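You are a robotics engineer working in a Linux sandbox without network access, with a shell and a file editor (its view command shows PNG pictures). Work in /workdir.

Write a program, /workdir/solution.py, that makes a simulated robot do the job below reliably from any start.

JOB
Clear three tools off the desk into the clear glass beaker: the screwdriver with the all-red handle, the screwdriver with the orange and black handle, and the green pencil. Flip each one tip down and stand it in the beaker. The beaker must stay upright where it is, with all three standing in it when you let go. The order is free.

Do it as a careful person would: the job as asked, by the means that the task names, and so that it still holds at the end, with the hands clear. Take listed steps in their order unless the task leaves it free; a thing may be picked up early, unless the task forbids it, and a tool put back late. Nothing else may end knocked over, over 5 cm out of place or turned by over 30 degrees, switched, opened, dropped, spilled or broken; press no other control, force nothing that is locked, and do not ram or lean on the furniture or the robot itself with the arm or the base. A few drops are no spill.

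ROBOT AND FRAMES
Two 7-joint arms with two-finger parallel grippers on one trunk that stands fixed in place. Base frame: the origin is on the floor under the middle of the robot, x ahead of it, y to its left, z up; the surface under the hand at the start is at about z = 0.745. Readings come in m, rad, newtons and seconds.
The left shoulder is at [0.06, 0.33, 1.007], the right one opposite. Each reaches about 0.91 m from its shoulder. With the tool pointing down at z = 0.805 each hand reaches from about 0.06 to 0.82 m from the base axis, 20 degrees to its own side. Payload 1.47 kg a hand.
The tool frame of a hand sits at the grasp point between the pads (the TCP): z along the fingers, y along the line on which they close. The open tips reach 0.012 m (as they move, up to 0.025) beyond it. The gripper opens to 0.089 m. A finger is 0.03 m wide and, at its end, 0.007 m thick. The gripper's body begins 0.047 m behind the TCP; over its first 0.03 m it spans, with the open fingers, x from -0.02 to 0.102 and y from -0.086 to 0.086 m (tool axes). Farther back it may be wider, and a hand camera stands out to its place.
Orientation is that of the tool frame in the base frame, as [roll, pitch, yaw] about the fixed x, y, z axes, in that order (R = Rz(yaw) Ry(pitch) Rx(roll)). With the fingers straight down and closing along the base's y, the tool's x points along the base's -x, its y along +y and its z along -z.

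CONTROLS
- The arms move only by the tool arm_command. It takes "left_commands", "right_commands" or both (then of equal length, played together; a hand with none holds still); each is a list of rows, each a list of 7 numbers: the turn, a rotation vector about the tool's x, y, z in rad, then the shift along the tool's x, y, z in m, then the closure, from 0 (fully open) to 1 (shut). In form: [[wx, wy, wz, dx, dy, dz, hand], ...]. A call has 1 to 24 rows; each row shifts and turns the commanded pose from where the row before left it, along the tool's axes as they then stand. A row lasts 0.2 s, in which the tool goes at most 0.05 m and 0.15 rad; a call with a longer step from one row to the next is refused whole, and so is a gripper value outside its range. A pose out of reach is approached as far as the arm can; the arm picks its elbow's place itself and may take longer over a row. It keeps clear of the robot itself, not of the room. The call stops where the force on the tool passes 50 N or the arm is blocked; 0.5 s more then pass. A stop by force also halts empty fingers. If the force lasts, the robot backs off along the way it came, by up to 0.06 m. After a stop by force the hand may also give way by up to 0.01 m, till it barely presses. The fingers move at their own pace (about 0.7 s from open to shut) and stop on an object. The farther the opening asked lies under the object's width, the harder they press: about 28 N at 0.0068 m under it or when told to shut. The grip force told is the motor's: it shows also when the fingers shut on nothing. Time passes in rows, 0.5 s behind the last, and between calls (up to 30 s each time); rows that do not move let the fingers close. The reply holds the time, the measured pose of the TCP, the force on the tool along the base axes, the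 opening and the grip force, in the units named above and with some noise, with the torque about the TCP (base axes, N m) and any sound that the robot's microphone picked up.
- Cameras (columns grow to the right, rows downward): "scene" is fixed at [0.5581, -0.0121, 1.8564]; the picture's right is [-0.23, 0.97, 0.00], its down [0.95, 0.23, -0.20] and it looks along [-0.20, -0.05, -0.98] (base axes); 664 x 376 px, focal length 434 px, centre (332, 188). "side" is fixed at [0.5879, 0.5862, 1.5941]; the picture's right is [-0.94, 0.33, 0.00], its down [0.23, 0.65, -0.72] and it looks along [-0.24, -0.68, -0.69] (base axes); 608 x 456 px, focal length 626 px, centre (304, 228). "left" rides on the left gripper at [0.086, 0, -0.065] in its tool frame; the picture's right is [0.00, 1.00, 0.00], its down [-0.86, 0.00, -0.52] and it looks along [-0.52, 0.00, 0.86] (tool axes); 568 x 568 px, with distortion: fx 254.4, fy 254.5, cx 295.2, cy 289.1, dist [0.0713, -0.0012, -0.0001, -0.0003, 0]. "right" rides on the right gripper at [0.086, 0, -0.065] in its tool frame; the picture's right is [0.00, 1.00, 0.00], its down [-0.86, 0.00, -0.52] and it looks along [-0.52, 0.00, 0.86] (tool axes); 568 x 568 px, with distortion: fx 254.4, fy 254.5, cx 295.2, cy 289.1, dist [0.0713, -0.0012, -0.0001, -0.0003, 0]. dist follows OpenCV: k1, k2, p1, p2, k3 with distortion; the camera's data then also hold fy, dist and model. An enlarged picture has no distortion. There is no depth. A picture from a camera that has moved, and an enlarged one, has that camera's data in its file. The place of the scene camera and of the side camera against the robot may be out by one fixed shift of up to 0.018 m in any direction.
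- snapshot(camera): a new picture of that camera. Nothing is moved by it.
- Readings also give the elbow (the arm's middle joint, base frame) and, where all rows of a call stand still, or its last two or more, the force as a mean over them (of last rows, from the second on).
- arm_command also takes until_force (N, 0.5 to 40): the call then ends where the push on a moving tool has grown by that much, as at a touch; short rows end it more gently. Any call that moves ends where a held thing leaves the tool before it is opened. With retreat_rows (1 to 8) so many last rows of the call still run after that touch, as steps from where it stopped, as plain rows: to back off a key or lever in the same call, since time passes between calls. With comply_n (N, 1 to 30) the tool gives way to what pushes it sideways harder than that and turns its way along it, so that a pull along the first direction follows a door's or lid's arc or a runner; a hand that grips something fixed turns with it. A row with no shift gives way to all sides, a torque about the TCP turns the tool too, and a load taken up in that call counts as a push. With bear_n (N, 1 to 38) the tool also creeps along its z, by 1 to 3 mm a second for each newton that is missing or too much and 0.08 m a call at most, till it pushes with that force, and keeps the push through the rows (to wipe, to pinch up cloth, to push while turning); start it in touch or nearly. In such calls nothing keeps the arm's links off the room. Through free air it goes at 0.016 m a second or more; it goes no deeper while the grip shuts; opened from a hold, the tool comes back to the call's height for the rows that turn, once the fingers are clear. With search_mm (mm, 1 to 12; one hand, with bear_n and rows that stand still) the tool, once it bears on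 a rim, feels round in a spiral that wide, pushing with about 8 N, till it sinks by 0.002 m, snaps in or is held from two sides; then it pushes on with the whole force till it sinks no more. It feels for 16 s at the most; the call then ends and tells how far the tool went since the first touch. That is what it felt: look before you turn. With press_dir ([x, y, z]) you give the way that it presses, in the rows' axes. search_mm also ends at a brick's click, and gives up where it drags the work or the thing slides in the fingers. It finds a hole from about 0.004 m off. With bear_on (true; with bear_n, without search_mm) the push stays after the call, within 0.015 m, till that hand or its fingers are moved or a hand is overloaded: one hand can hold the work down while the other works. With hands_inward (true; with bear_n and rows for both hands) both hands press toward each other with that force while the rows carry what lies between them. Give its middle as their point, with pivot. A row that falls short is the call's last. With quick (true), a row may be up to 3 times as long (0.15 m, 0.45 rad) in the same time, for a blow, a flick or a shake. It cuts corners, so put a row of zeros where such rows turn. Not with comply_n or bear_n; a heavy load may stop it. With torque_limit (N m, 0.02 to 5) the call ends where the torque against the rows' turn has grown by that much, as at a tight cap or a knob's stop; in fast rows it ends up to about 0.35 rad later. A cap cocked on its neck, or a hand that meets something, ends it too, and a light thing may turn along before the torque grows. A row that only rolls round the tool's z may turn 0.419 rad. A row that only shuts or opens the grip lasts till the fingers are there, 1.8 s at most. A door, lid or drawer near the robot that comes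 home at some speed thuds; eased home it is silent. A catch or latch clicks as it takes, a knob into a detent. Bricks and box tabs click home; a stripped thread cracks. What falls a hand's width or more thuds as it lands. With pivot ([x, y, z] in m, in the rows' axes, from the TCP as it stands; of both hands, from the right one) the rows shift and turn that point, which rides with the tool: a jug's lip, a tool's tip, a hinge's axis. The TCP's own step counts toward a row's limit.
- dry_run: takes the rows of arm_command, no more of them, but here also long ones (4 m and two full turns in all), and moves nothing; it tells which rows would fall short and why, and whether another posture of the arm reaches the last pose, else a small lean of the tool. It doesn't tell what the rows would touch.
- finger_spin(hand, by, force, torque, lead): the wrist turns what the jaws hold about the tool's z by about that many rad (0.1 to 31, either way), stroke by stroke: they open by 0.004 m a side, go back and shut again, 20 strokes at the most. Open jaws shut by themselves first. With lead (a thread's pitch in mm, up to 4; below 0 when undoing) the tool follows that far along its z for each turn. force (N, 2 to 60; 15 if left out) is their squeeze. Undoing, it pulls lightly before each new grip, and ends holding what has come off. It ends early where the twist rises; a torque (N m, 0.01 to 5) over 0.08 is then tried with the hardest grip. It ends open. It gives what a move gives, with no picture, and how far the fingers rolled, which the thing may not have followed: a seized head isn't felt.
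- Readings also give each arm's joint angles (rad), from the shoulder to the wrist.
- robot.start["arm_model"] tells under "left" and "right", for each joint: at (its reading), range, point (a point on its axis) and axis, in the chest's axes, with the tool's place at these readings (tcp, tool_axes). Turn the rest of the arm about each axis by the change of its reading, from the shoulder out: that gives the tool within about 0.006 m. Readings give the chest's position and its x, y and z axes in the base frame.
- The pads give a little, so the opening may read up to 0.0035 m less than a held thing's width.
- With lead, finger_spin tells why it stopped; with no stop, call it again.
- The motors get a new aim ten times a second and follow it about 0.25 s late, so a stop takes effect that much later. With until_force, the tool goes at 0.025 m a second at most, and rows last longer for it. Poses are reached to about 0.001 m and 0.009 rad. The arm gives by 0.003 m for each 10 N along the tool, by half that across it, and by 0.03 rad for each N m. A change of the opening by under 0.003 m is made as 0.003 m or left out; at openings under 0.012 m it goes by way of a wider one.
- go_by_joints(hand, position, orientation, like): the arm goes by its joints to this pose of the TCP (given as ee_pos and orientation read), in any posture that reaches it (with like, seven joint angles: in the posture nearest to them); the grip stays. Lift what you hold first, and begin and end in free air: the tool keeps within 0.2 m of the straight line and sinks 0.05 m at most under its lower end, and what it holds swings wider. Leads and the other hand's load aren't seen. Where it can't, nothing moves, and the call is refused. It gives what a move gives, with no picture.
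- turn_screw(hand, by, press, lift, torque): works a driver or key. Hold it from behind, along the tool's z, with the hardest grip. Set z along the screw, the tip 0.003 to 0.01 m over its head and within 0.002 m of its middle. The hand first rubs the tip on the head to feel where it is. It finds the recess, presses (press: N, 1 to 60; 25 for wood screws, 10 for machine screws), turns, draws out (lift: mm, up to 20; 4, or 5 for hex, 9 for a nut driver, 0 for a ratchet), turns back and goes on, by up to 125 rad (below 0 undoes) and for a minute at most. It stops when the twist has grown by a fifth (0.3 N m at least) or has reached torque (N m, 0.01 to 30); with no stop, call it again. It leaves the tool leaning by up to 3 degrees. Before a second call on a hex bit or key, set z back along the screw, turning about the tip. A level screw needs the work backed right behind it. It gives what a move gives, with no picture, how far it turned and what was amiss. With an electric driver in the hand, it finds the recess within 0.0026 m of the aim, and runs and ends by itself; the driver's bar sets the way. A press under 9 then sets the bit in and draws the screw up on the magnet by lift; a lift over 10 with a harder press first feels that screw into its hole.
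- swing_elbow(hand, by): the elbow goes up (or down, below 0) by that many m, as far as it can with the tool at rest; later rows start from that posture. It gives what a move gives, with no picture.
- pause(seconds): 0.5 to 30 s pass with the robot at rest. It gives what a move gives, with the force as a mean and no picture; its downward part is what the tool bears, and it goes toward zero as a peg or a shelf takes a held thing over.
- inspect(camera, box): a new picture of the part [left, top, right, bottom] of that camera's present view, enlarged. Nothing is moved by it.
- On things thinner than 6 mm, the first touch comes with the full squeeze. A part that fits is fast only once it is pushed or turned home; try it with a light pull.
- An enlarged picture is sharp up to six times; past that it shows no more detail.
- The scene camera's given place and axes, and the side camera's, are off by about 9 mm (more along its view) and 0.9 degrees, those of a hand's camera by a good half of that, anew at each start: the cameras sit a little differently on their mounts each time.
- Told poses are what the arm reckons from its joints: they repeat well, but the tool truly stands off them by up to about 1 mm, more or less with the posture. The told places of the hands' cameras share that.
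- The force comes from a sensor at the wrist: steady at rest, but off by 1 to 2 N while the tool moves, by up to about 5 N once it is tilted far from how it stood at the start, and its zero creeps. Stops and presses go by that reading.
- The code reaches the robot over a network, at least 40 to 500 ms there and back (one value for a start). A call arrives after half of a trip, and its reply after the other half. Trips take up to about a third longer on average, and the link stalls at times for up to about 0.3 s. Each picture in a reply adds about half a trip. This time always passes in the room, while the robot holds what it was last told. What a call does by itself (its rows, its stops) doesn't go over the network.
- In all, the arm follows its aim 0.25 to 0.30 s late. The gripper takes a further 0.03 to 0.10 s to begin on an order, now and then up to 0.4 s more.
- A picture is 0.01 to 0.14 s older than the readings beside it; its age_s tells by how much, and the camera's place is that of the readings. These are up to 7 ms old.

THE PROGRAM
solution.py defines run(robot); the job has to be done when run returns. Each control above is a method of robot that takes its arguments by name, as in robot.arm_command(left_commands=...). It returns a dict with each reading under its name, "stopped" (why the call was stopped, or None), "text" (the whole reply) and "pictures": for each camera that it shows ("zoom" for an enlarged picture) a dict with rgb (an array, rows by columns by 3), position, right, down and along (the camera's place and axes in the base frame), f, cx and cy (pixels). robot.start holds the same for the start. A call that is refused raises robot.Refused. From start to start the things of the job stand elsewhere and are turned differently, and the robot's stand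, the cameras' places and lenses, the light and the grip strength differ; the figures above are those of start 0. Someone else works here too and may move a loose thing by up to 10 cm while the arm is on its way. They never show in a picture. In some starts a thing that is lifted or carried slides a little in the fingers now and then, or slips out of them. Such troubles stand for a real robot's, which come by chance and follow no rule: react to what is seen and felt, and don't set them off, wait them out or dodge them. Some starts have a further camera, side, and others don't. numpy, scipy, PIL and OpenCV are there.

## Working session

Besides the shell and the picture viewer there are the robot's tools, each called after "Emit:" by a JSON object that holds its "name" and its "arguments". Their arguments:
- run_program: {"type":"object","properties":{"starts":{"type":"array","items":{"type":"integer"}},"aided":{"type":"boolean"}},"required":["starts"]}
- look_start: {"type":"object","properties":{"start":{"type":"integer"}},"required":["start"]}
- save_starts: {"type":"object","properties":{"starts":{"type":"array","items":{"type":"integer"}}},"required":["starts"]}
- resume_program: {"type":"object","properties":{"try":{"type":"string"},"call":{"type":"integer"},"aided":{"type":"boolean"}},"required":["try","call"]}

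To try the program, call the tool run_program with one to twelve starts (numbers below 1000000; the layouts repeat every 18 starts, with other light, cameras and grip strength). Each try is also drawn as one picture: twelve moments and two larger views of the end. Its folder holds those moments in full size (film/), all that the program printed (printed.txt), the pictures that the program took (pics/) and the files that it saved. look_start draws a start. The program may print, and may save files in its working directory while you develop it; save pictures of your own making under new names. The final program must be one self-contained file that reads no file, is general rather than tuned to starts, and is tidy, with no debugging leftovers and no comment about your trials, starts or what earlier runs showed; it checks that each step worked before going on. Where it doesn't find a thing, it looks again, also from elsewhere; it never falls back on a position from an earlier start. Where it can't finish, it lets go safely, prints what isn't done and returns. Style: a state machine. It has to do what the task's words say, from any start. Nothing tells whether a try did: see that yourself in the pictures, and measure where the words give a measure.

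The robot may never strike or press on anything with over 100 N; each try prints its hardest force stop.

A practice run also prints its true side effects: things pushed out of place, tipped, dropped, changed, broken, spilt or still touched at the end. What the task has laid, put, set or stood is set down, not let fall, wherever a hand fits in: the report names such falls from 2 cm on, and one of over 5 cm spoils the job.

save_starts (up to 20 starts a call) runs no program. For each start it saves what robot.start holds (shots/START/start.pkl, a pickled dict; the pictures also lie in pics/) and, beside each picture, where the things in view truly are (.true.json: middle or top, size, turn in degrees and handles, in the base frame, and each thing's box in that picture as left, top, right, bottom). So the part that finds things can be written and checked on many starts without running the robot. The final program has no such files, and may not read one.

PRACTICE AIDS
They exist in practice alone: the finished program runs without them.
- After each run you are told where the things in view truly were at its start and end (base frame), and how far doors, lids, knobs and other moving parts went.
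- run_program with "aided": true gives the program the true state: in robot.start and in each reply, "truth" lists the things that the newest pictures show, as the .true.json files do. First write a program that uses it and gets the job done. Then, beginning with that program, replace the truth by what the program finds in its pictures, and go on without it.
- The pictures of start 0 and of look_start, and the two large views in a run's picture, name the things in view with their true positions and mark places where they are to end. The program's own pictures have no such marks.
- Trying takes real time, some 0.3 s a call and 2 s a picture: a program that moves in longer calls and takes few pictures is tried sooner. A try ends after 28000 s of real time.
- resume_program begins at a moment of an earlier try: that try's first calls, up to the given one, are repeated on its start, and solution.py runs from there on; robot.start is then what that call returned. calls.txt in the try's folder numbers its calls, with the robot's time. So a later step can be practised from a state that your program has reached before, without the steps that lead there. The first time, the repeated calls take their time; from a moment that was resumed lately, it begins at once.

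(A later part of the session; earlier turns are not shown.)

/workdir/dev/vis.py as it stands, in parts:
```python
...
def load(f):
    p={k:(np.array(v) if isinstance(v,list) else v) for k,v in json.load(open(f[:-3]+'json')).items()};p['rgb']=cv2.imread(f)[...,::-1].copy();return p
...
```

Emit:
{"name": "run_program", "arguments": {"starts": [1,2,3,5,7,10,14,15,17], "aided": true}}

```text
start 1: the program ran to its end; ended at 48 s after 23 calls; force stops 0; side effects: none; picture: runs/006_start1/film.png
truly, at the start (base frame, m): insulated screwdriver middle [0.728, -0.185, 0.755], turned 103.0 degrees; glass beaker middle [0.475, 0.024, 0.8], turned -179.0 degrees; cross screwdriver middle [0.404, 0.361, 0.76], turned -73.0 degrees; pencil middle [0.388, -0.129, 0.749], turned -19.0 degrees; amplifier standby switch middle [0.588, -0.534, 0.892], turned to 18.0 degrees (shut -18.0, open 18.0); amplifier power switch middle [0.589, -0.507, 0.886], turned to -18.0 degrees (shut -18.0, open 18.0); valve shield middle [0.63, -0.658, 0.836], turned -91.0 degrees; valve shield middle [0.631, -0.613, 0.836], turned -91.0 degrees; valve shield middle [0.628, -0.744, 0.836], turned -91.0 degrees; valve shield middle [0.632, -0.567, 0.836], turned -91.0 degrees; fuse cap middle [0.594, -0.45, 0.896], turned -91.0 degrees; valve shield middle [0.627, -0.791, 0.836], turned -91.0 degrees; amplifier chassis middle [0.686, -0.581, 0.858], turned -91.0 degrees; valve shield middle [0.626, -0.836, 0.836], turned -91.0 degrees; power valve middle [0.634, -0.483, 0.831], turned -91.0 degrees; left power valve retainer middle [0.622, -0.404, 0.857], turned to -0.0 degrees (shut 0.0, open 14.0)
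truly, at the end (base frame, m): insulated screwdriver middle [0.728, -0.185, 0.755], turned 103.0 degrees; glass beaker middle [0.475, 0.024, 0.8], turned -179.0 degrees; cross screwdriver middle [0.404, 0.361, 0.76], turned -73.0 degrees; pencil middle [0.388, -0.129, 0.749], turned -19.0 degrees; amplifier standby switch middle [0.588, -0.534, 0.892], turned to 18.0 degrees (shut -18.0, open 18.0); amplifier power switch middle [0.589, -0.507, 0.886], turned to -18.0 degrees (shut -18.0, open 18.0); fuse cap middle [0.594, -0.45, 0.896], turned -91.0 degrees; spare preamp valve middle [0.585, 0.545, 0.798], turned -90.0 degrees; spare rectifier valve middle [0.58, 0.66, 0.815], turned -90.0 degrees; power valve middle [0.634, -0.483, 0.831], turned -91.0 degrees; valve shield middle [0.632, -0.567, 0.836], turned -91.0 degrees; valve rack middle [0.565, 0.6, 0.756], turned -90.0 degrees
truly, parts that move: amplifier standby switch turns from -18 (shut) to 18 (open) degrees: 18 at the start, 18 to 18 on the way, 18 at the end; amplifier power switch turns from -18 (shut) to 18 (open) degrees: -18 at the start, -18 to -18 on the way, -18 at the end; left power valve retainer turns from 0 (shut) to 14 (open) degrees: -0 at the start, -0 to -0 on the way, -0 at the end; rectifier retainer turns from 0 (shut) to 14 (open) degrees: -0 at the start, -0 to -0 on the way, -0 at the end; bench outlet switch turns from -12 (shut) to 12 (open) degrees: -12 at the start, -12 to -12 on the way, -12 at the end; reverb knob turns from -140 (shut) to 140 (open) degrees: -50 at the start, -50 to -50 on the way, -50 at the end; bass knob turns from -140 (shut) to 140 (open) degrees: -50 at the start, -50 to -50 on the way, -50 at the end

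start 2: the program ran to its end; ended at 35 s after 23 calls; force stops 0; side effects: none; picture: runs/006_start2/film.png
truly, at the start (base frame, m): insulated screwdriver middle [0.678, -0.235, 0.755], turned 103.0 degrees; glass beaker middle [0.257, -0.124, 0.8], turned 103.0 degrees; cross screwdriver middle [0.273, 0.268, 0.76], turned 162.0 degrees; pencil middle [0.408, -0.129, 0.749], turned -71.0 degrees; dummy load middle [0.558, 0.16, 0.781], turned -90.0 degrees; speaker plug middle [0.478, 0.08, 0.752], turned -177.0 degrees; fuse cap middle [0.544, -0.5, 0.896], turned -91.0 degrees
truly, at the end (base frame, m): insulated screwdriver middle [0.678, -0.235, 0.755], turned 103.0 degrees; glass beaker middle [0.257, -0.124, 0.8], turned 103.0 degrees; cross screwdriver middle [0.273, 0.268, 0.76], turned 162.0 degrees; pencil middle [0.408, -0.129, 0.749], turned -71.0 degrees; fuse cap middle [0.544, -0.5, 0.896], turned -91.0 degrees; amplifier power switch middle [0.539, -0.557, 0.886], turned to -18.0 degrees (shut -18.0, open 18.0); amplifier standby switch middle [0.538, -0.584, 0.892], turned to 18.0 degrees (shut -18.0, open 18.0); right power valve retainer middle [0.57, -0.524, 0.857], turned to -0.0 degrees (shut 0.0, open 14.0); spare rectifier valve middle [0.53, 0.61, 0.815], turned -90.0 degrees; spare preamp valve middle [0.535, 0.495, 0.798], turned -90.0 degrees; power valve middle [0.584, -0.533, 0.831], turned -91.0 degrees; power valve middle [0.586, -0.463, 0.831], turned -91.0 degrees; spare power valve middle [0.53, 0.67, 0.817], turned -90.0 degrees; valve rack middle [0.515, 0.55, 0.756], turned -90.0 degrees; valve shield middle [0.582, -0.617, 0.836], turned -91.0 degrees; rectifier valve middle [0.587, -0.397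, 0.833], turned -91.0 degrees
truly, parts that move: amplifier power switch turns from -18 (shut) to 18 (open) degrees: -18 at the start, -18 to -18 on the way, -18 at the end; amplifier standby switch turns from -18 (shut) to 18 (open) degrees: 18 at the start, 18 to 18 on the way, 18 at the end; bench outlet switch turns from -12 (shut) to 12 (open) degrees: -12 at the start, -12 to -12 on the way, -12 at the end; test button slides from 0 (shut) to 2 (open) mm: -0 at the start, -0 to -0 on the way, -0 at the end; reverb knob turns from -140 (shut) to 140 (open) degrees: -50 at the start, -50 to -50 on the way, -50 at the end; bass knob turns from -140 (shut) to 140 (open) degrees: -50 at the start, -50 to -50 on the way, -50 at the end; right power valve retainer turns from 0 (shut) to 14 (open) degrees: -0 at the start, -0 to -0 on the way, -0 at the end

start 3: the program ran to its end; ended at 40 s after 23 calls; force stops 0; side effects: none; picture: runs/006_start3/film.png
truly, at the start (base frame, m): insulated screwdriver middle [0.728, -0.185, 0.755], turned 103.0 degrees; glass beaker middle [0.472, -0.15, 0.8], turned -142.0 degrees; cross screwdriver middle [0.327, 0.283, 0.76], turned -20.0 degrees; pencil middle [0.355, -0.178, 0.749], turned -64.0 degrees; speaker plug middle [0.528, 0.13, 0.752], turned -177.0 degrees; dummy load middle [0.608, 0.21, 0.781], turned -90.0 degrees; speaker lead middle [0.574, -0.015, 0.748]
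truly, at the end (base frame, m): insulated screwdriver middle [0.728, -0.185, 0.755], turned 103.0 degrees; glass beaker middle [0.472, -0.15, 0.8], turned -142.0 degrees; cross screwdriver middle [0.327, 0.283, 0.76], turned -20.0 degrees; pencil middle [0.355, -0.178, 0.749], turned -64.0 degrees; amplifier standby switch middle [0.588, -0.534, 0.892], turned to 18.0 degrees (shut -18.0, open 18.0); amplifier power switch middle [0.589, -0.507, 0.886], turned to -18.0 degrees (shut -18.0, open 18.0); fuse cap middle [0.594, -0.45, 0.896], turned -91.0 degrees; spare preamp valve middle [0.585, 0.545, 0.798], turned -90.0 degrees; spare rectifier valve middle [0.58, 0.66, 0.815], turned -90.0 degrees; power valve middle [0.634, -0.483, 0.831], turned -91.0 degrees; valve shield middle [0.632, -0.567, 0.836], turned -91.0 degrees; valve rack middle [0.565, 0.6, 0.756], turned -90.0 degrees
truly, parts that move: amplifier standby switch turns from -18 (shut) to 18 (open) degrees: 18 at the start, 18 to 18 on the way, 18 at the end; amplifier power switch turns from -18 (shut) to 18 (open) degrees: -18 at the start, -18 to -18 on the way, -18 at the end; bench outlet switch turns from -12 (shut) to 12 (open) degrees: -12 at the start, -12 to -12 on the way, -12 at the end; rectifier retainer turns from 0 (shut) to 14 (open) degrees: -0 at the start, -0 to -0 on the way, -0 at the end; left power valve retainer turns from 0 (shut) to 14 (open) degrees: -0 at the start, -0 to -0 on the way, -0 at the end; reverb knob turns from -140 (shut) to 140 (open) degrees: -50 at the start, -50 to -50 on the way, -50 at the end; bass knob turns from -140 (shut) to 140 (open) degrees: -50 at the start, -50 to -50 on the way, -50 at the end

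start 5: the program ran to its end; ended at 43 s after 23 calls; force stops 0; side effects: none; picture: runs/006_start5/film.png
truly, at the start (base frame, m): insulated screwdriver middle [0.678, -0.135, 0.755], turned 103.0 degrees; glass beaker middle [0.368, -0.21, 0.8], turned 23.0 degrees; cross screwdriver middle [0.282, 0.281, 0.76], turned 34.0 degrees; pencil middle [0.399, 0.034, 0.749], turned 45.0 degrees; speaker plug middle [0.478, 0.18, 0.752], turned -177.0 degrees; fuse cap middle [0.544, -0.4, 0.896], turned -91.0 degrees; dummy load middle [0.558, 0.26, 0.781], turned -90.0 degrees; speaker lead middle [0.524, 0.035, 0.748]; rectifier valve middle [0.587, -0.297, 0.833], turned -91.0 degrees; amplifier cord middle [0.611, 0.022, 0.768]; power valve middle [0.586, -0.363, 0.831], turned -91.0 degrees; amplifier power switch middle [0.539, -0.457, 0.886], turned to -18.0 degrees (shut -18.0, open 18.0); pine block middle [0.651, -0.265, 0.815], turned -94.0 degrees
truly, at the end (base frame, m): insulated screwdriver middle [0.678, -0.135, 0.755], turned 103.0 degrees; glass beaker middle [0.368, -0.21, 0.8], turned 23.0 degrees; cross screwdriver middle [0.282, 0.281, 0.76], turned 34.0 degrees; pencil middle [0.399, 0.034, 0.749], turned 45.0 degrees; amplifier standby switch middle [0.538, -0.484, 0.892], turned to 18.0 degrees (shut -18.0, open 18.0); amplifier power switch middle [0.539, -0.457, 0.886], turned to -18.0 degrees (shut -18.0, open 18.0); fuse cap middle [0.544, -0.4, 0.896], turned -91.0 degrees; spare preamp valve middle [0.535, 0.595, 0.798], turned -90.0 degrees; valve shield middle [0.582, -0.517, 0.836], turned -91.0 degrees; valve shield middle [0.581, -0.563, 0.836], turned -91.0 degrees; power valve middle [0.584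, -0.433, 0.831], turned -91.0 degrees; valve shield middle [0.58, -0.608, 0.836], turned -91.0 degrees; spare rectifier valve middle [0.53, 0.71, 0.815], turned -90.0 degrees; power valve middle [0.586, -0.363, 0.831], turned -91.0 degrees; amplifier chassis middle [0.636, -0.531, 0.858], turned -91.0 degrees; valve rack middle [0.515, 0.65, 0.756], turned -90.0 degrees
truly, parts that move: amplifier power switch turns from -18 (shut) to 18 (open) degrees: -18 at the start, -18 to -18 on the way, -18 at the end; amplifier standby switch turns from -18 (shut) to 18 (open) degrees: 18 at the start, 18 to 18 on the way, 18 at the end; bench outlet switch turns from -12 (shut) to 12 (open) degrees: -12 at the start, -12 to -12 on the way, -12 at the end; reverb knob turns from -140 (shut) to 140 (open) degrees: -50 at the start, -50 to -50 on the way, -50 at the end; bass knob turns from -140 (shut) to 140 (open) degrees: -50 at the start, -50 to -50 on the way, -50 at the end; rectifier retainer turns from 0 (shut) to 14 (open) degrees: -0 at the start, -0 to -0 on the way, -0 at the end; left power valve retainer turns from 0 (shut) to 14 (open) degrees: -0 at the start, -0 to -0 on the way, -0 at the end; right power valve retainer turns from 0 (shut) to 14 (open) degrees: -0 at the start, -0 to -0 on the way, -0 at the end

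start 7: the program ran to its end; ended at 39 s after 23 calls; force stops 0; side effects: none; picture: runs/006_start7/film.png
truly, at the start (base frame, m): insulated screwdriver middle [0.678, -0.235, 0.755], turned 103.0 degrees; glass beaker middle [0.432, -0.289, 0.8], turned 160.0 degrees; cross screwdriver middle [0.347, 0.175, 0.76], turned -97.0 degrees; pencil middle [0.337, -0.233, 0.749], turned -78.0 degrees; fuse cap middle [0.544, -0.5, 0.896], turned -91.0 degrees; amplifier power switch middle [0.539, -0.557, 0.886], turned to -18.0 degrees (shut -18.0, open 18.0); rectifier valve middle [0.587, -0.397, 0.833], turned -91.0 degrees; amplifier standby switch middle [0.538, -0.584, 0.892], turned to 18.0 degrees (shut -18.0, open 18.0); power valve middle [0.586, -0.463, 0.831], turned -91.0 degrees; power valve middle [0.584, -0.533, 0.831], turned -91.0 degrees; pine block middle [0.651, -0.365, 0.815], turned -94.0 degrees
truly, at the end (base frame, m): insulated screwdriver middle [0.678, -0.235, 0.755], turned 103.0 degrees; glass beaker middle [0.432, -0.289, 0.8], turned 160.0 degrees; cross screwdriver middle [0.347, 0.175, 0.76], turned -97.0 degrees; pencil middle [0.337, -0.233, 0.749], turned -78.0 degrees; fuse cap middle [0.544, -0.5, 0.896], turned -91.0 degrees; amplifier power switch middle [0.539, -0.557, 0.886], turned to -18.0 degrees (shut -18.0, open 18.0); amplifier standby switch middle [0.538, -0.584, 0.892], turned to 18.0 degrees (shut -18.0, open 18.0); right power valve retainer middle [0.57, -0.524, 0.857], turned to -0.0 degrees (shut 0.0, open 14.0); spare preamp valve middle [0.535, 0.495, 0.798], turned -90.0 degrees; power valve middle [0.584, -0.533, 0.831], turned -91.0 degrees; power valve middle [0.586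, -0.463, 0.831], turned -91.0 degrees; valve rack middle [0.515, 0.55, 0.756], turned -90.0 degrees; valve shield middle [0.582, -0.617, 0.836], turned -91.0 degrees; rectifier valve middle [0.587, -0.397, 0.833], turned -91.0 degrees; valve shield middle [0.581, -0.663, 0.836], turned -91.0 degrees; amplifier chassis middle [0.636, -0.631, 0.858], turned -91.0 degrees
truly, parts that move: amplifier power switch turns from -18 (shut) to 18 (open) degrees: -18 at the start, -18 to -18 on the way, -18 at the end; amplifier standby switch turns from -18 (shut) to 18 (open) degrees: 18 at the start, 18 to 18 on the way, 18 at the end; bench outlet switch turns from -12 (shut) to 12 (open) degrees: -12 at the start, -12 to -12 on the way, -12 at the end; test button slides from 0 (shut) to 2 (open) mm: -0 at the start, -0 to -0 on the way, -0 at the end; reverb knob turns from -140 (shut) to 140 (open) degrees: -50 at the start, -50 to -50 on the way, -50 at the end; rectifier retainer turns from 0 (shut) to 14 (open) degrees: -0 at the start, -0 to -0 on the way, -0 at the end; left power valve retainer turns from 0 (shut) to 14 (open) degrees: -0 at the start, -0 to -0 on the way, -0 at the end; bass knob turns from -140 (shut) to 140 (open) degrees: -50 at the start, -50 to -50 on the way, -50 at the end

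start 10: the program ran to its end; ended at 46 s after 23 calls; force stops 0; side effects: none; picture: runs/006_start10/film.png
truly, at the start (base frame, m): insulated screwdriver middle [0.678, -0.185, 0.755], turned 103.0 degrees; glass beaker middle [0.313, -0.215, 0.8], turned 85.0 degrees; cross screwdriver middle [0.348, 0.275, 0.76], turned -178.0 degrees; pencil middle [0.258, -0.043, 0.749], turned -13.0 degrees; dummy load middle [0.558, 0.21, 0.781], turned -90.0 degrees; speaker plug middle [0.478, 0.13, 0.752], turned -177.0 degrees; speaker lead middle [0.524, -0.015, 0.748]; amplifier plug middle [0.655, 0.322, 0.793], turned -90.0 degrees; note pad middle [0.738, 0.022, 0.857], turned -121.0 degrees; amplifier cord middle [0.611, -0.028, 0.768]; fuse cap middle [0.544, -0.45, 0.896], turned -91.0 degrees; bench outlet switch middle [0.659, 0.4, 0.784], turned to -12.0 degrees (shut -12.0, open 12.0); rectifier valve middle [0.587, -0.347, 0.833], turned -91.0 degrees
truly, at the end (base frame, m): insulated screwdriver middle [0.678, -0.185, 0.755], turned 103.0 degrees; glass beaker middle [0.313, -0.215, 0.8], turned 85.0 degrees; cross screwdriver middle [0.348, 0.275, 0.76], turned -178.0 degrees; pencil middle [0.258, -0.043, 0.749], turned -13.0 degrees; amplifier standby switch middle [0.538, -0.534, 0.892], turned to 18.0 degrees (shut -18.0, open 18.0); amplifier power switch middle [0.539, -0.507, 0.886], turned to -18.0 degrees (shut -18.0, open 18.0); fuse cap middle [0.544, -0.45, 0.896], turned -91.0 degrees; right power valve retainer middle [0.57, -0.474, 0.857], turned to -0.0 degrees (shut 0.0, open 14.0); spare preamp valve middle [0.535, 0.545, 0.798], turned -90.0 degrees; power valve middle [0.584, -0.483, 0.831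], turned -91.0 degrees; spare rectifier valve middle [0.53, 0.66, 0.815], turned -90.0 degrees; valve shield middle [0.582, -0.567, 0.836], turned -91.0 degrees; power valve middle [0.586, -0.413, 0.831], turned -91.0 degrees; valve shield middle [0.581, -0.613, 0.836], turned -91.0 degrees; valve rack middle [0.515, 0.6, 0.756], turned -90.0 degrees; valve shield middle [0.58, -0.658, 0.836], turned -91.0 degrees
truly, parts that move: bench outlet switch turns from -12 (shut) to 12 (open) degrees: -12 at the start, -12 to -12 on the way, -12 at the end; amplifier standby switch turns from -18 (shut) to 18 (open) degrees: 18 at the start, 18 to 18 on the way, 18 at the end; amplifier power switch turns from -18 (shut) to 18 (open) degrees: -18 at the start, -18 to -18 on the way, -18 at the end; reverb knob turns from -140 (shut) to 140 (open) degrees: -50 at the start, -50 to -50 on the way, -50 at the end; bass knob turns from -140 (shut) to 140 (open) degrees: -50 at the start, -50 to -50 on the way, -50 at the end; right power valve retainer turns from 0 (shut) to 14 (open) degrees: -0 at the start, -0 to -0 on the way, -0 at the end

start 14: the program ran to its end; ended at 36 s after 23 calls; force stops 0; side effects: none; picture: runs/006_start14/film.png
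truly, at the start (base frame, m): insulated screwdriver middle [0.678, -0.185, 0.755], turned 103.0 degrees; glass beaker middle [0.341, -0.009, 0.8], turned 85.0 degrees; cross screwdriver middle [0.245, 0.26, 0.76], turned -61.0 degrees; pencil middle [0.229, -0.234, 0.749], turned -81.0 degrees; fuse cap middle [0.544, -0.45, 0.896], turned -91.0 degrees; rectifier valve middle [0.587, -0.347, 0.833], turned -91.0 degrees; left power valve retainer middle [0.572, -0.404, 0.857], turned to -0.0 degrees (shut 0.0, open 14.0); speaker plug middle [0.478, 0.13, 0.752], turned -177.0 degrees; speaker lead middle [0.524, -0.015, 0.748]; dummy load middle [0.558, 0.21, 0.781], turned -90.0 degrees; power valve middle [0.586, -0.413, 0.831], turned -91.0 degrees; pine block middle [0.651, -0.315, 0.815], turned -94.0 degrees; amplifier power switch middle [0.539, -0.507, 0.886], turned to -18.0 degrees (shut -18.0, open 18.0); amplifier cord middle [0.611, -0.028, 0.768]
truly, at the end (base frame, m): insulated screwdriver middle [0.678, -0.185, 0.755], turned 103.0 degrees; glass beaker middle [0.341, -0.009, 0.8], turned 85.0 degrees; cross screwdriver middle [0.245, 0.26, 0.76], turned -61.0 degrees; pencil middle [0.229, -0.234, 0.749], turned -81.0 degrees; amplifier standby switch middle [0.538, -0.534, 0.892], turned to 18.0 degrees (shut -18.0, open 18.0); amplifier power switch middle [0.539, -0.507, 0.886], turned to -18.0 degrees (shut -18.0, open 18.0); fuse cap middle [0.544, -0.45, 0.896], turned -91.0 degrees; right power valve retainer middle [0.57, -0.474, 0.857], turned to -0.0 degrees (shut 0.0, open 14.0); spare preamp valve middle [0.535, 0.545, 0.798], turned -90.0 degrees; power valve middle [0.584, -0.483, 0.831], turned -91.0 degrees; spare rectifier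 valve middle [0.53, 0.66, 0.815], turned -90.0 degrees; valve shield middle [0.582, -0.567, 0.836], turned -91.0 degrees; power valve middle [0.586, -0.413, 0.831], turned -91.0 degrees; valve shield middle [0.581, -0.613, 0.836], turned -91.0 degrees; valve rack middle [0.515, 0.6, 0.756], turned -90.0 degrees; valve shield middle [0.58, -0.658, 0.836], turned -91.0 degrees
truly, parts that move: left power valve retainer turns from 0 (shut) to 14 (open) degrees: -0 at the start, -0 to -0 on the way, -0 at the end; amplifier power switch turns from -18 (shut) to 18 (open) degrees: -18 at the start, -18 to -18 on the way, -18 at the end; amplifier standby switch turns from -18 (shut) to 18 (open) degrees: 18 at the start, 18 to 18 on the way, 18 at the end; bench outlet switch turns from -12 (shut) to 12 (open) degrees: -12 at the start, -12 to -12 on the way, -12 at the end; reverb knob turns from -140 (shut) to 140 (open) degrees: -50 at the start, -50 to -50 on the way, -50 at the end; bass knob turns from -140 (shut) to 140 (open) degrees: -50 at the start, -50 to -50 on the way, -50 at the end; rectifier retainer turns from 0 (shut) to 14 (open) degrees: -0 at the start, -0 to -0 on the way, -0 at the end; right power valve retainer turns from 0 (shut) to 14 (open) degrees: -0 at the start, -0 to -0 on the way, -0 at the end

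start 15: the program ran to its end; ended at 41 s after 23 calls; force stops 0; side effects: none; picture: runs/006_start15/film.png
truly, at the start (base frame, m): insulated screwdriver middle [0.678, -0.185, 0.755], turned 103.0 degrees; glass beaker middle [0.408, -0.041, 0.8], turned -10.0 degrees; cross screwdriver middle [0.252, -0.014, 0.76], turned 136.0 degrees; pencil middle [0.31, -0.261, 0.749], turned 55.0 degrees; fuse cap middle [0.544, -0.45, 0.896], turned -91.0 degrees; amplifier power switch middle [0.539, -0.507, 0.886], turned to -18.0 degrees (shut -18.0, open 18.0); amplifier standby switch middle [0.538, -0.534, 0.892], turned to 18.0 degrees (shut -18.0, open 18.0); rectifier retainer middle [0.573, -0.338, 0.857], turned to -0.0 degrees (shut 0.0, open 14.0); power valve middle [0.586, -0.413, 0.831], turned -91.0 degrees; power valve middle [0.584, -0.483, 0.831], turned -91.0 degrees; rectifier valve middle [0.587, -0.347, 0.833], turned -91.0 degrees; amplifier chassis middle [0.636, -0.581, 0.858], turned -91.0 degrees; valve shield middle [0.582, -0.567, 0.836], turned -91.0 degrees; reverb knob middle [0.734, -0.414, 0.89], turned to -50.0 degrees (shut -140.0, open 140.0); bass knob middle [0.732, -0.514, 0.89], turned to -50.0 degrees (shut -140.0, open 140.0); valve shield middle [0.581, -0.613, 0.836], turned -91.0 degrees
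truly, at the end (base frame, m): insulated screwdriver middle [0.678, -0.185, 0.755], turned 103.0 degrees; glass beaker middle [0.408, -0.041, 0.8], turned -10.0 degrees; cross screwdriver middle [0.252, -0.014, 0.76], turned 136.0 degrees; pencil middle [0.31, -0.261, 0.749], turned 55.0 degrees; amplifier standby switch middle [0.538, -0.534, 0.892], turned to 18.0 degrees (shut -18.0, open 18.0); amplifier power switch middle [0.539, -0.507, 0.886], turned to -18.0 degrees (shut -18.0, open 18.0); fuse cap middle [0.544, -0.45, 0.896], turned -91.0 degrees; right power valve retainer middle [0.57, -0.474, 0.857], turned to -0.0 degrees (shut 0.0, open 14.0); spare preamp valve middle [0.535, 0.545, 0.798], turned -90.0 degrees; power valve middle [0.584, -0.483, 0.831], turned -91.0 degrees; spare rectifier valve middle [0.53, 0.66, 0.815], turned -90.0 degrees; valve shield middle [0.582, -0.567, 0.836], turned -91.0 degrees; power valve middle [0.586, -0.413, 0.831], turned -91.0 degrees; valve shield middle [0.581, -0.613, 0.836], turned -91.0 degrees; valve rack middle [0.515, 0.6, 0.756], turned -90.0 degrees; valve shield middle [0.58, -0.658, 0.836], turned -91.0 degrees
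truly, parts that move: amplifier power switch turns from -18 (shut) to 18 (open) degrees: -18 at the start, -18 to -18 on the way, -18 at the end; amplifier standby switch turns from -18 (shut) to 18 (open) degrees: 18 at the start, 18 to 18 on the way, 18 at the end; rectifier retainer turns from 0 (shut) to 14 (open) degrees: -0 at the start, -0 to -0 on the way, -0 at the end; reverb knob turns from -140 (shut) to 140 (open) degrees: -50 at the start, -50 to -50 on the way, -50 at the end; bass knob turns from -140 (shut) to 140 (open) degrees: -50 at the start, -50 to -50 on the way, -50 at the end; bench outlet switch turns from -12 (shut) to 12 (open) degrees: -12 at the start, -12 to -12 on the way, -12 at the end; right power valve retainer turns from 0 (shut) to 14 (open) degrees: -0 at the start, -0 to -0 on the way, -0 at the end

start 17: the program ran to its end; ended at 39 s after 23 calls; force stops 0; side effects: none; picture: runs/006_start17/film.png
truly, at the start (base frame, m): insulated screwdriver middle [0.728, -0.185, 0.755], turned 103.0 degrees; glass beaker middle [0.411, -0.045, 0.8], turned 26.0 degrees; cross screwdriver middle [0.329, 0.3, 0.76], turned -123.0 degrees; pencil middle [0.308, -0.145, 0.749], turned 179.0 degrees; rectifier retainer middle [0.623, -0.338, 0.857], turned to -0.0 degrees (shut 0.0, open 14.0); speaker plug middle [0.528, 0.13, 0.752], turned -177.0 degrees; fuse cap middle [0.594, -0.45, 0.896], turned -91.0 degrees; rectifier valve middle [0.637, -0.347, 0.833], turned -91.0 degrees; dummy load middle [0.608, 0.21, 0.781], turned -90.0 degrees; amplifier power switch middle [0.589, -0.507, 0.886], turned to -18.0 degrees (shut -18.0, open 18.0); power valve middle [0.636, -0.413, 0.831], turned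 -91.0 degrees; speaker lead middle [0.574, -0.015, 0.748]; right power valve retainer middle [0.62, -0.474, 0.857], turned to -0.0 degrees (shut 0.0, open 14.0); amplifier standby switch middle [0.588, -0.534, 0.892], turned to 18.0 degrees (shut -18.0, open 18.0); pine block middle [0.701, -0.315, 0.815], turned -94.0 degrees; power valve middle [0.634, -0.483, 0.831], turned -91.0 degrees
truly, at the end (base frame, m): insulated screwdriver middle [0.728, -0.185, 0.755], turned 103.0 degrees; glass beaker middle [0.411, -0.045, 0.8], turned 26.0 degrees; cross screwdriver middle [0.329, 0.3, 0.76], turned -123.0 degrees; pencil middle [0.308, -0.145, 0.749], turned 179.0 degrees; fuse cap middle [0.594, -0.45, 0.896], turned -91.0 degrees; spare preamp valve middle [0.585, 0.545, 0.798], turned -90.0 degrees; power valve middle [0.634, -0.483, 0.831], turned -91.0 degrees; valve shield middle [0.632, -0.567, 0.836], turned -91.0 degrees; valve rack middle [0.565, 0.6, 0.756], turned -90.0 degrees
truly, parts that move: rectifier retainer turns from 0 (shut) to 14 (open) degrees: -0 at the start, -0 to -0 on the way, -0 at the end; amplifier power switch turns from -18 (shut) to 18 (open) degrees: -18 at the start, -18 to -18 on the way, -18 at the end; right power valve retainer turns from 0 (shut) to 14 (open) degrees: -0 at the start, -0 to -0 on the way, -0 at the end; amplifier standby switch turns from -18 (shut) to 18 (open) degrees: 18 at the start, 18 to 18 on the way, 18 at the end; bench outlet switch turns from -12 (shut) to 12 (open) degrees: -12 at the start, -12 to -12 on the way, -12 at the end; reverb knob turns from -140 (shut) to 140 (open) degrees: -50 at the start, -50 to -50 on the way, -50 at the end; bass knob turns from -140 (shut) to 140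 (open) degrees: -50 at the start, -50 to -50 on the way, -50 at the end
```

```bash
cd /workdir; cat runs/006*/printed.txt | head; python3 - <<'E'
import pickle,cv2,numpy as np
rows=[]
for s in (3,10):
    L=pickle.load(open(f'runs/006_start{s}/log.pkl','rb'))
    ims=[cv2.resize(l[2]['rgb'],(380,380),interpolation=cv2.INTER_AREA) for l in L[:8]]
    rows+=[np.hstack(ims[:4]),np.hstack(ims[4:])]
cv2.imwrite('dev/m.png',np.vstack(rows[:3])[...,::-1])
E
```

```text
(no output)
```

View /workdir/dev/m.png

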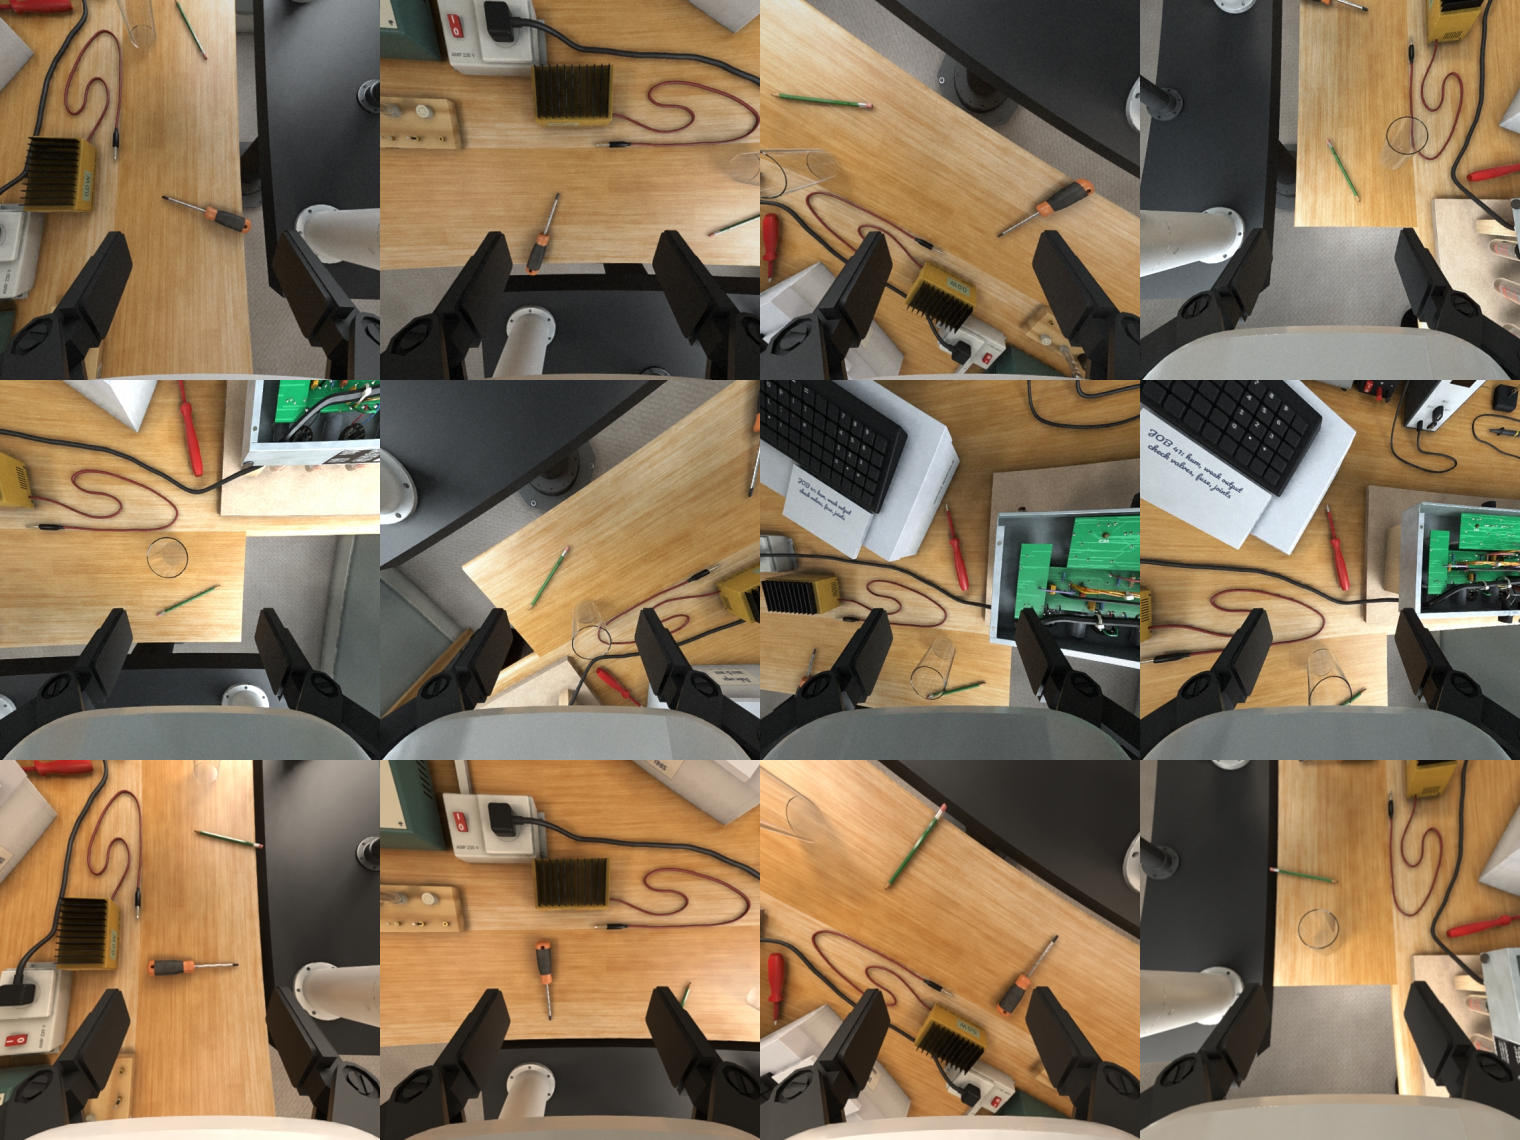

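```bash
cd /workdir; python3 - <<'E'
import pickle,numpy as np
from scipy.spatial.transform import Rotation as Ro
np.set_printoptions(precision=3,suppress=True,linewidth=200)
for i in range(18):
    s=pickle.load(open(f'shots/{i}/start.pkl','rb'))
    o=[]
    for h in('left','right'):
        R=Ro.from_euler('xyz',s[h+'_orientation']).as_matrix();p=s['pictures'][h]
        o.append(f"{R.T@(p['position']-s[h+'_ee_pos'])} {R.T@p['along']} {p['f']} {p['cx']} {p['cy']} {p['dist'][:2]}")
    print(i,*o)
print(open('runs/004_start0/pics/022_zoom.json').read(),open('runs/004_start0/pics/023_zoom.json').read())
E
```

```text
0 [ 0.086  0.    -0.065] [-0.518  0.002  0.855] 254.4 295.2 289.1 [ 0.071 -0.001] [ 0.086  0.001 -0.065] [-0.518  0.     0.855] 254.4 295.2 289.1 [ 0.071 -0.001]
1 [ 0.086  0.001 -0.065] [-0.518 -0.002  0.856] 254.4 295.2 289.1 [ 0.071 -0.001] [ 0.087 -0.001 -0.065] [-0.517 -0.     0.856] 254.4 295.2 289.1 [ 0.071 -0.001]
2 [ 0.086 -0.    -0.065] [-0.517  0.     0.856] 254.4 295.2 289.1 [ 0.071 -0.001] [ 0.085  0.    -0.065] [-0.517  0.001  0.856] 254.4 295.2 289.1 [ 0.071 -0.001]
3 [ 0.087  0.    -0.065] [-0.517  0.     0.856] 254.4 295.2 289.1 [ 0.071 -0.001] [ 0.085 -0.    -0.065] [-0.518  0.001  0.855] 254.4 295.2 289.1 [ 0.071 -0.001]
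4 [ 0.087  0.    -0.065] [-0.519 -0.001  0.855] 254.4 295.2 289.1 [ 0.071 -0.001] [ 0.087 -0.001 -0.065] [-0.519 -0.001  0.855] 254.4 295.2 289.1 [ 0.071 -0.001]
5 [ 0.086  0.    -0.065] [-0.517 -0.003  0.856] 254.4 295.2 289.1 [ 0.071 -0.001] [ 0.086 -0.001 -0.065] [-0.517 -0.003  0.856] 254.4 295.2 289.1 [ 0.071 -0.001]
6 [ 0.087 -0.    -0.065] [-0.516 -0.     0.856] 254.4 295.2 289.1 [ 0.071 -0.001] [ 0.086 -0.001 -0.065] [-0.517  0.     0.856] 254.4 295.2 289.1 [ 0.071 -0.001]
7 [ 0.086 -0.    -0.065] [-0.518  0.001  0.855] 254.4 295.2 289.1 [ 0.071 -0.001] [ 0.085  0.    -0.065] [-0.519  0.001  0.855] 254.4 295.2 289.1 [ 0.071 -0.001]
8 [ 0.087 -0.    -0.065] [-0.517  0.001  0.856] 254.4 295.2 289.1 [ 0.071 -0.001] [ 0.085 -0.    -0.065] [-0.518  0.001  0.855] 254.4 295.2 289.1 [ 0.071 -0.001]
9 [ 0.086 -0.    -0.066] [-0.516 -0.     0.857] 254.4 295.2 289.1 [ 0.071 -0.001] [ 0.085 -0.    -0.065] [-0.517 -0.     0.856] 254.4 295.2 289.1 [ 0.071 -0.001]
10 [ 0.086  0.    -0.065] [-0.517  0.     0.856] 254.4 295.2 289.1 [ 0.071 -0.001] [ 0.088 -0.001 -0.064] [-0.518  0.001  0.855] 254.4 295.2 289.1 [ 0.071 -0.001]
11 [ 0.086 -0.    -0.066] [-0.517 -0.001  0.856] 254.4 295.2 289.1 [ 0.071 -0.001] [ 0.085  0.001 -0.065] [-0.517 -0.001  0.856] 254.4 295.2 289.1 [ 0.071 -0.001]
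12 [ 0.087  0.    -0.066] [-0.516  0.001  0.857] 254.4 295.2 289.1 [ 0.071 -0.001] [ 0.086 -0.001 -0.065] [-0.516 -0.     0.857] 254.4 295.2 289.1 [ 0.071 -0.001]
13 [ 0.08  -0.    -0.057] [-0.518  0.     0.856] 254.4 295.2 289.1 [ 0.071 -0.001] [ 0.087  0.002 -0.065] [-0.518 -0.002  0.856] 254.4 295.2 289.1 [ 0.071 -0.001]
14 [ 0.086 -0.001 -0.065] [-0.518  0.     0.855] 254.4 295.2 289.1 [ 0.071 -0.001] [ 0.085  0.001 -0.064] [-0.518  0.001  0.856] 254.4 295.2 289.1 [ 0.071 -0.001]
15 [ 0.086  0.    -0.066] [-0.518  0.     0.855] 254.4 295.2 289.1 [ 0.071 -0.001] [ 0.087 -0.001 -0.065] [-0.517  0.     0.856] 254.4 295.2 289.1 [ 0.071 -0.001]
16 [ 0.086  0.    -0.065] [-0.518 -0.001  0.855] 254.4 295.2 289.1 [ 0.071 -0.001] [ 0.087 -0.    -0.065] [-0.517 -0.     0.856] 254.4 295.2 289.1 [ 0.071 -0.001]
17 [ 0.086  0.    -0.065] [-0.516 -0.001  0.857] 254.4 295.2 289.1 [ 0.071 -0.001] [ 0.088 -0.    -0.065] [-0.516  0.     0.856] 254.4 295.2 289.1 [ 0.071 -0.001]
{"position": [0.3119, -0.3414, 1.1013], "right": [-0.4341, 0.8745, 0.2166], "down": [0.9005, 0.4142, 0.1326], "along": [0.0262, 0.2526, -0.9673], "f": 524.3, "cx": 386.6, "cy": 374.8, "age_s": 0.125} {"position": [0.312, -0.3414, 1.1014], "right": [-0.434, 0.8745, 0.2169], "down": [0.9006, 0.4143, 0.1319], "along": [0.0255, 0.2526, -0.9673], "f": 273.6, "cx": 293.6, "cy": 288.3, "age_s": 0.126}
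```

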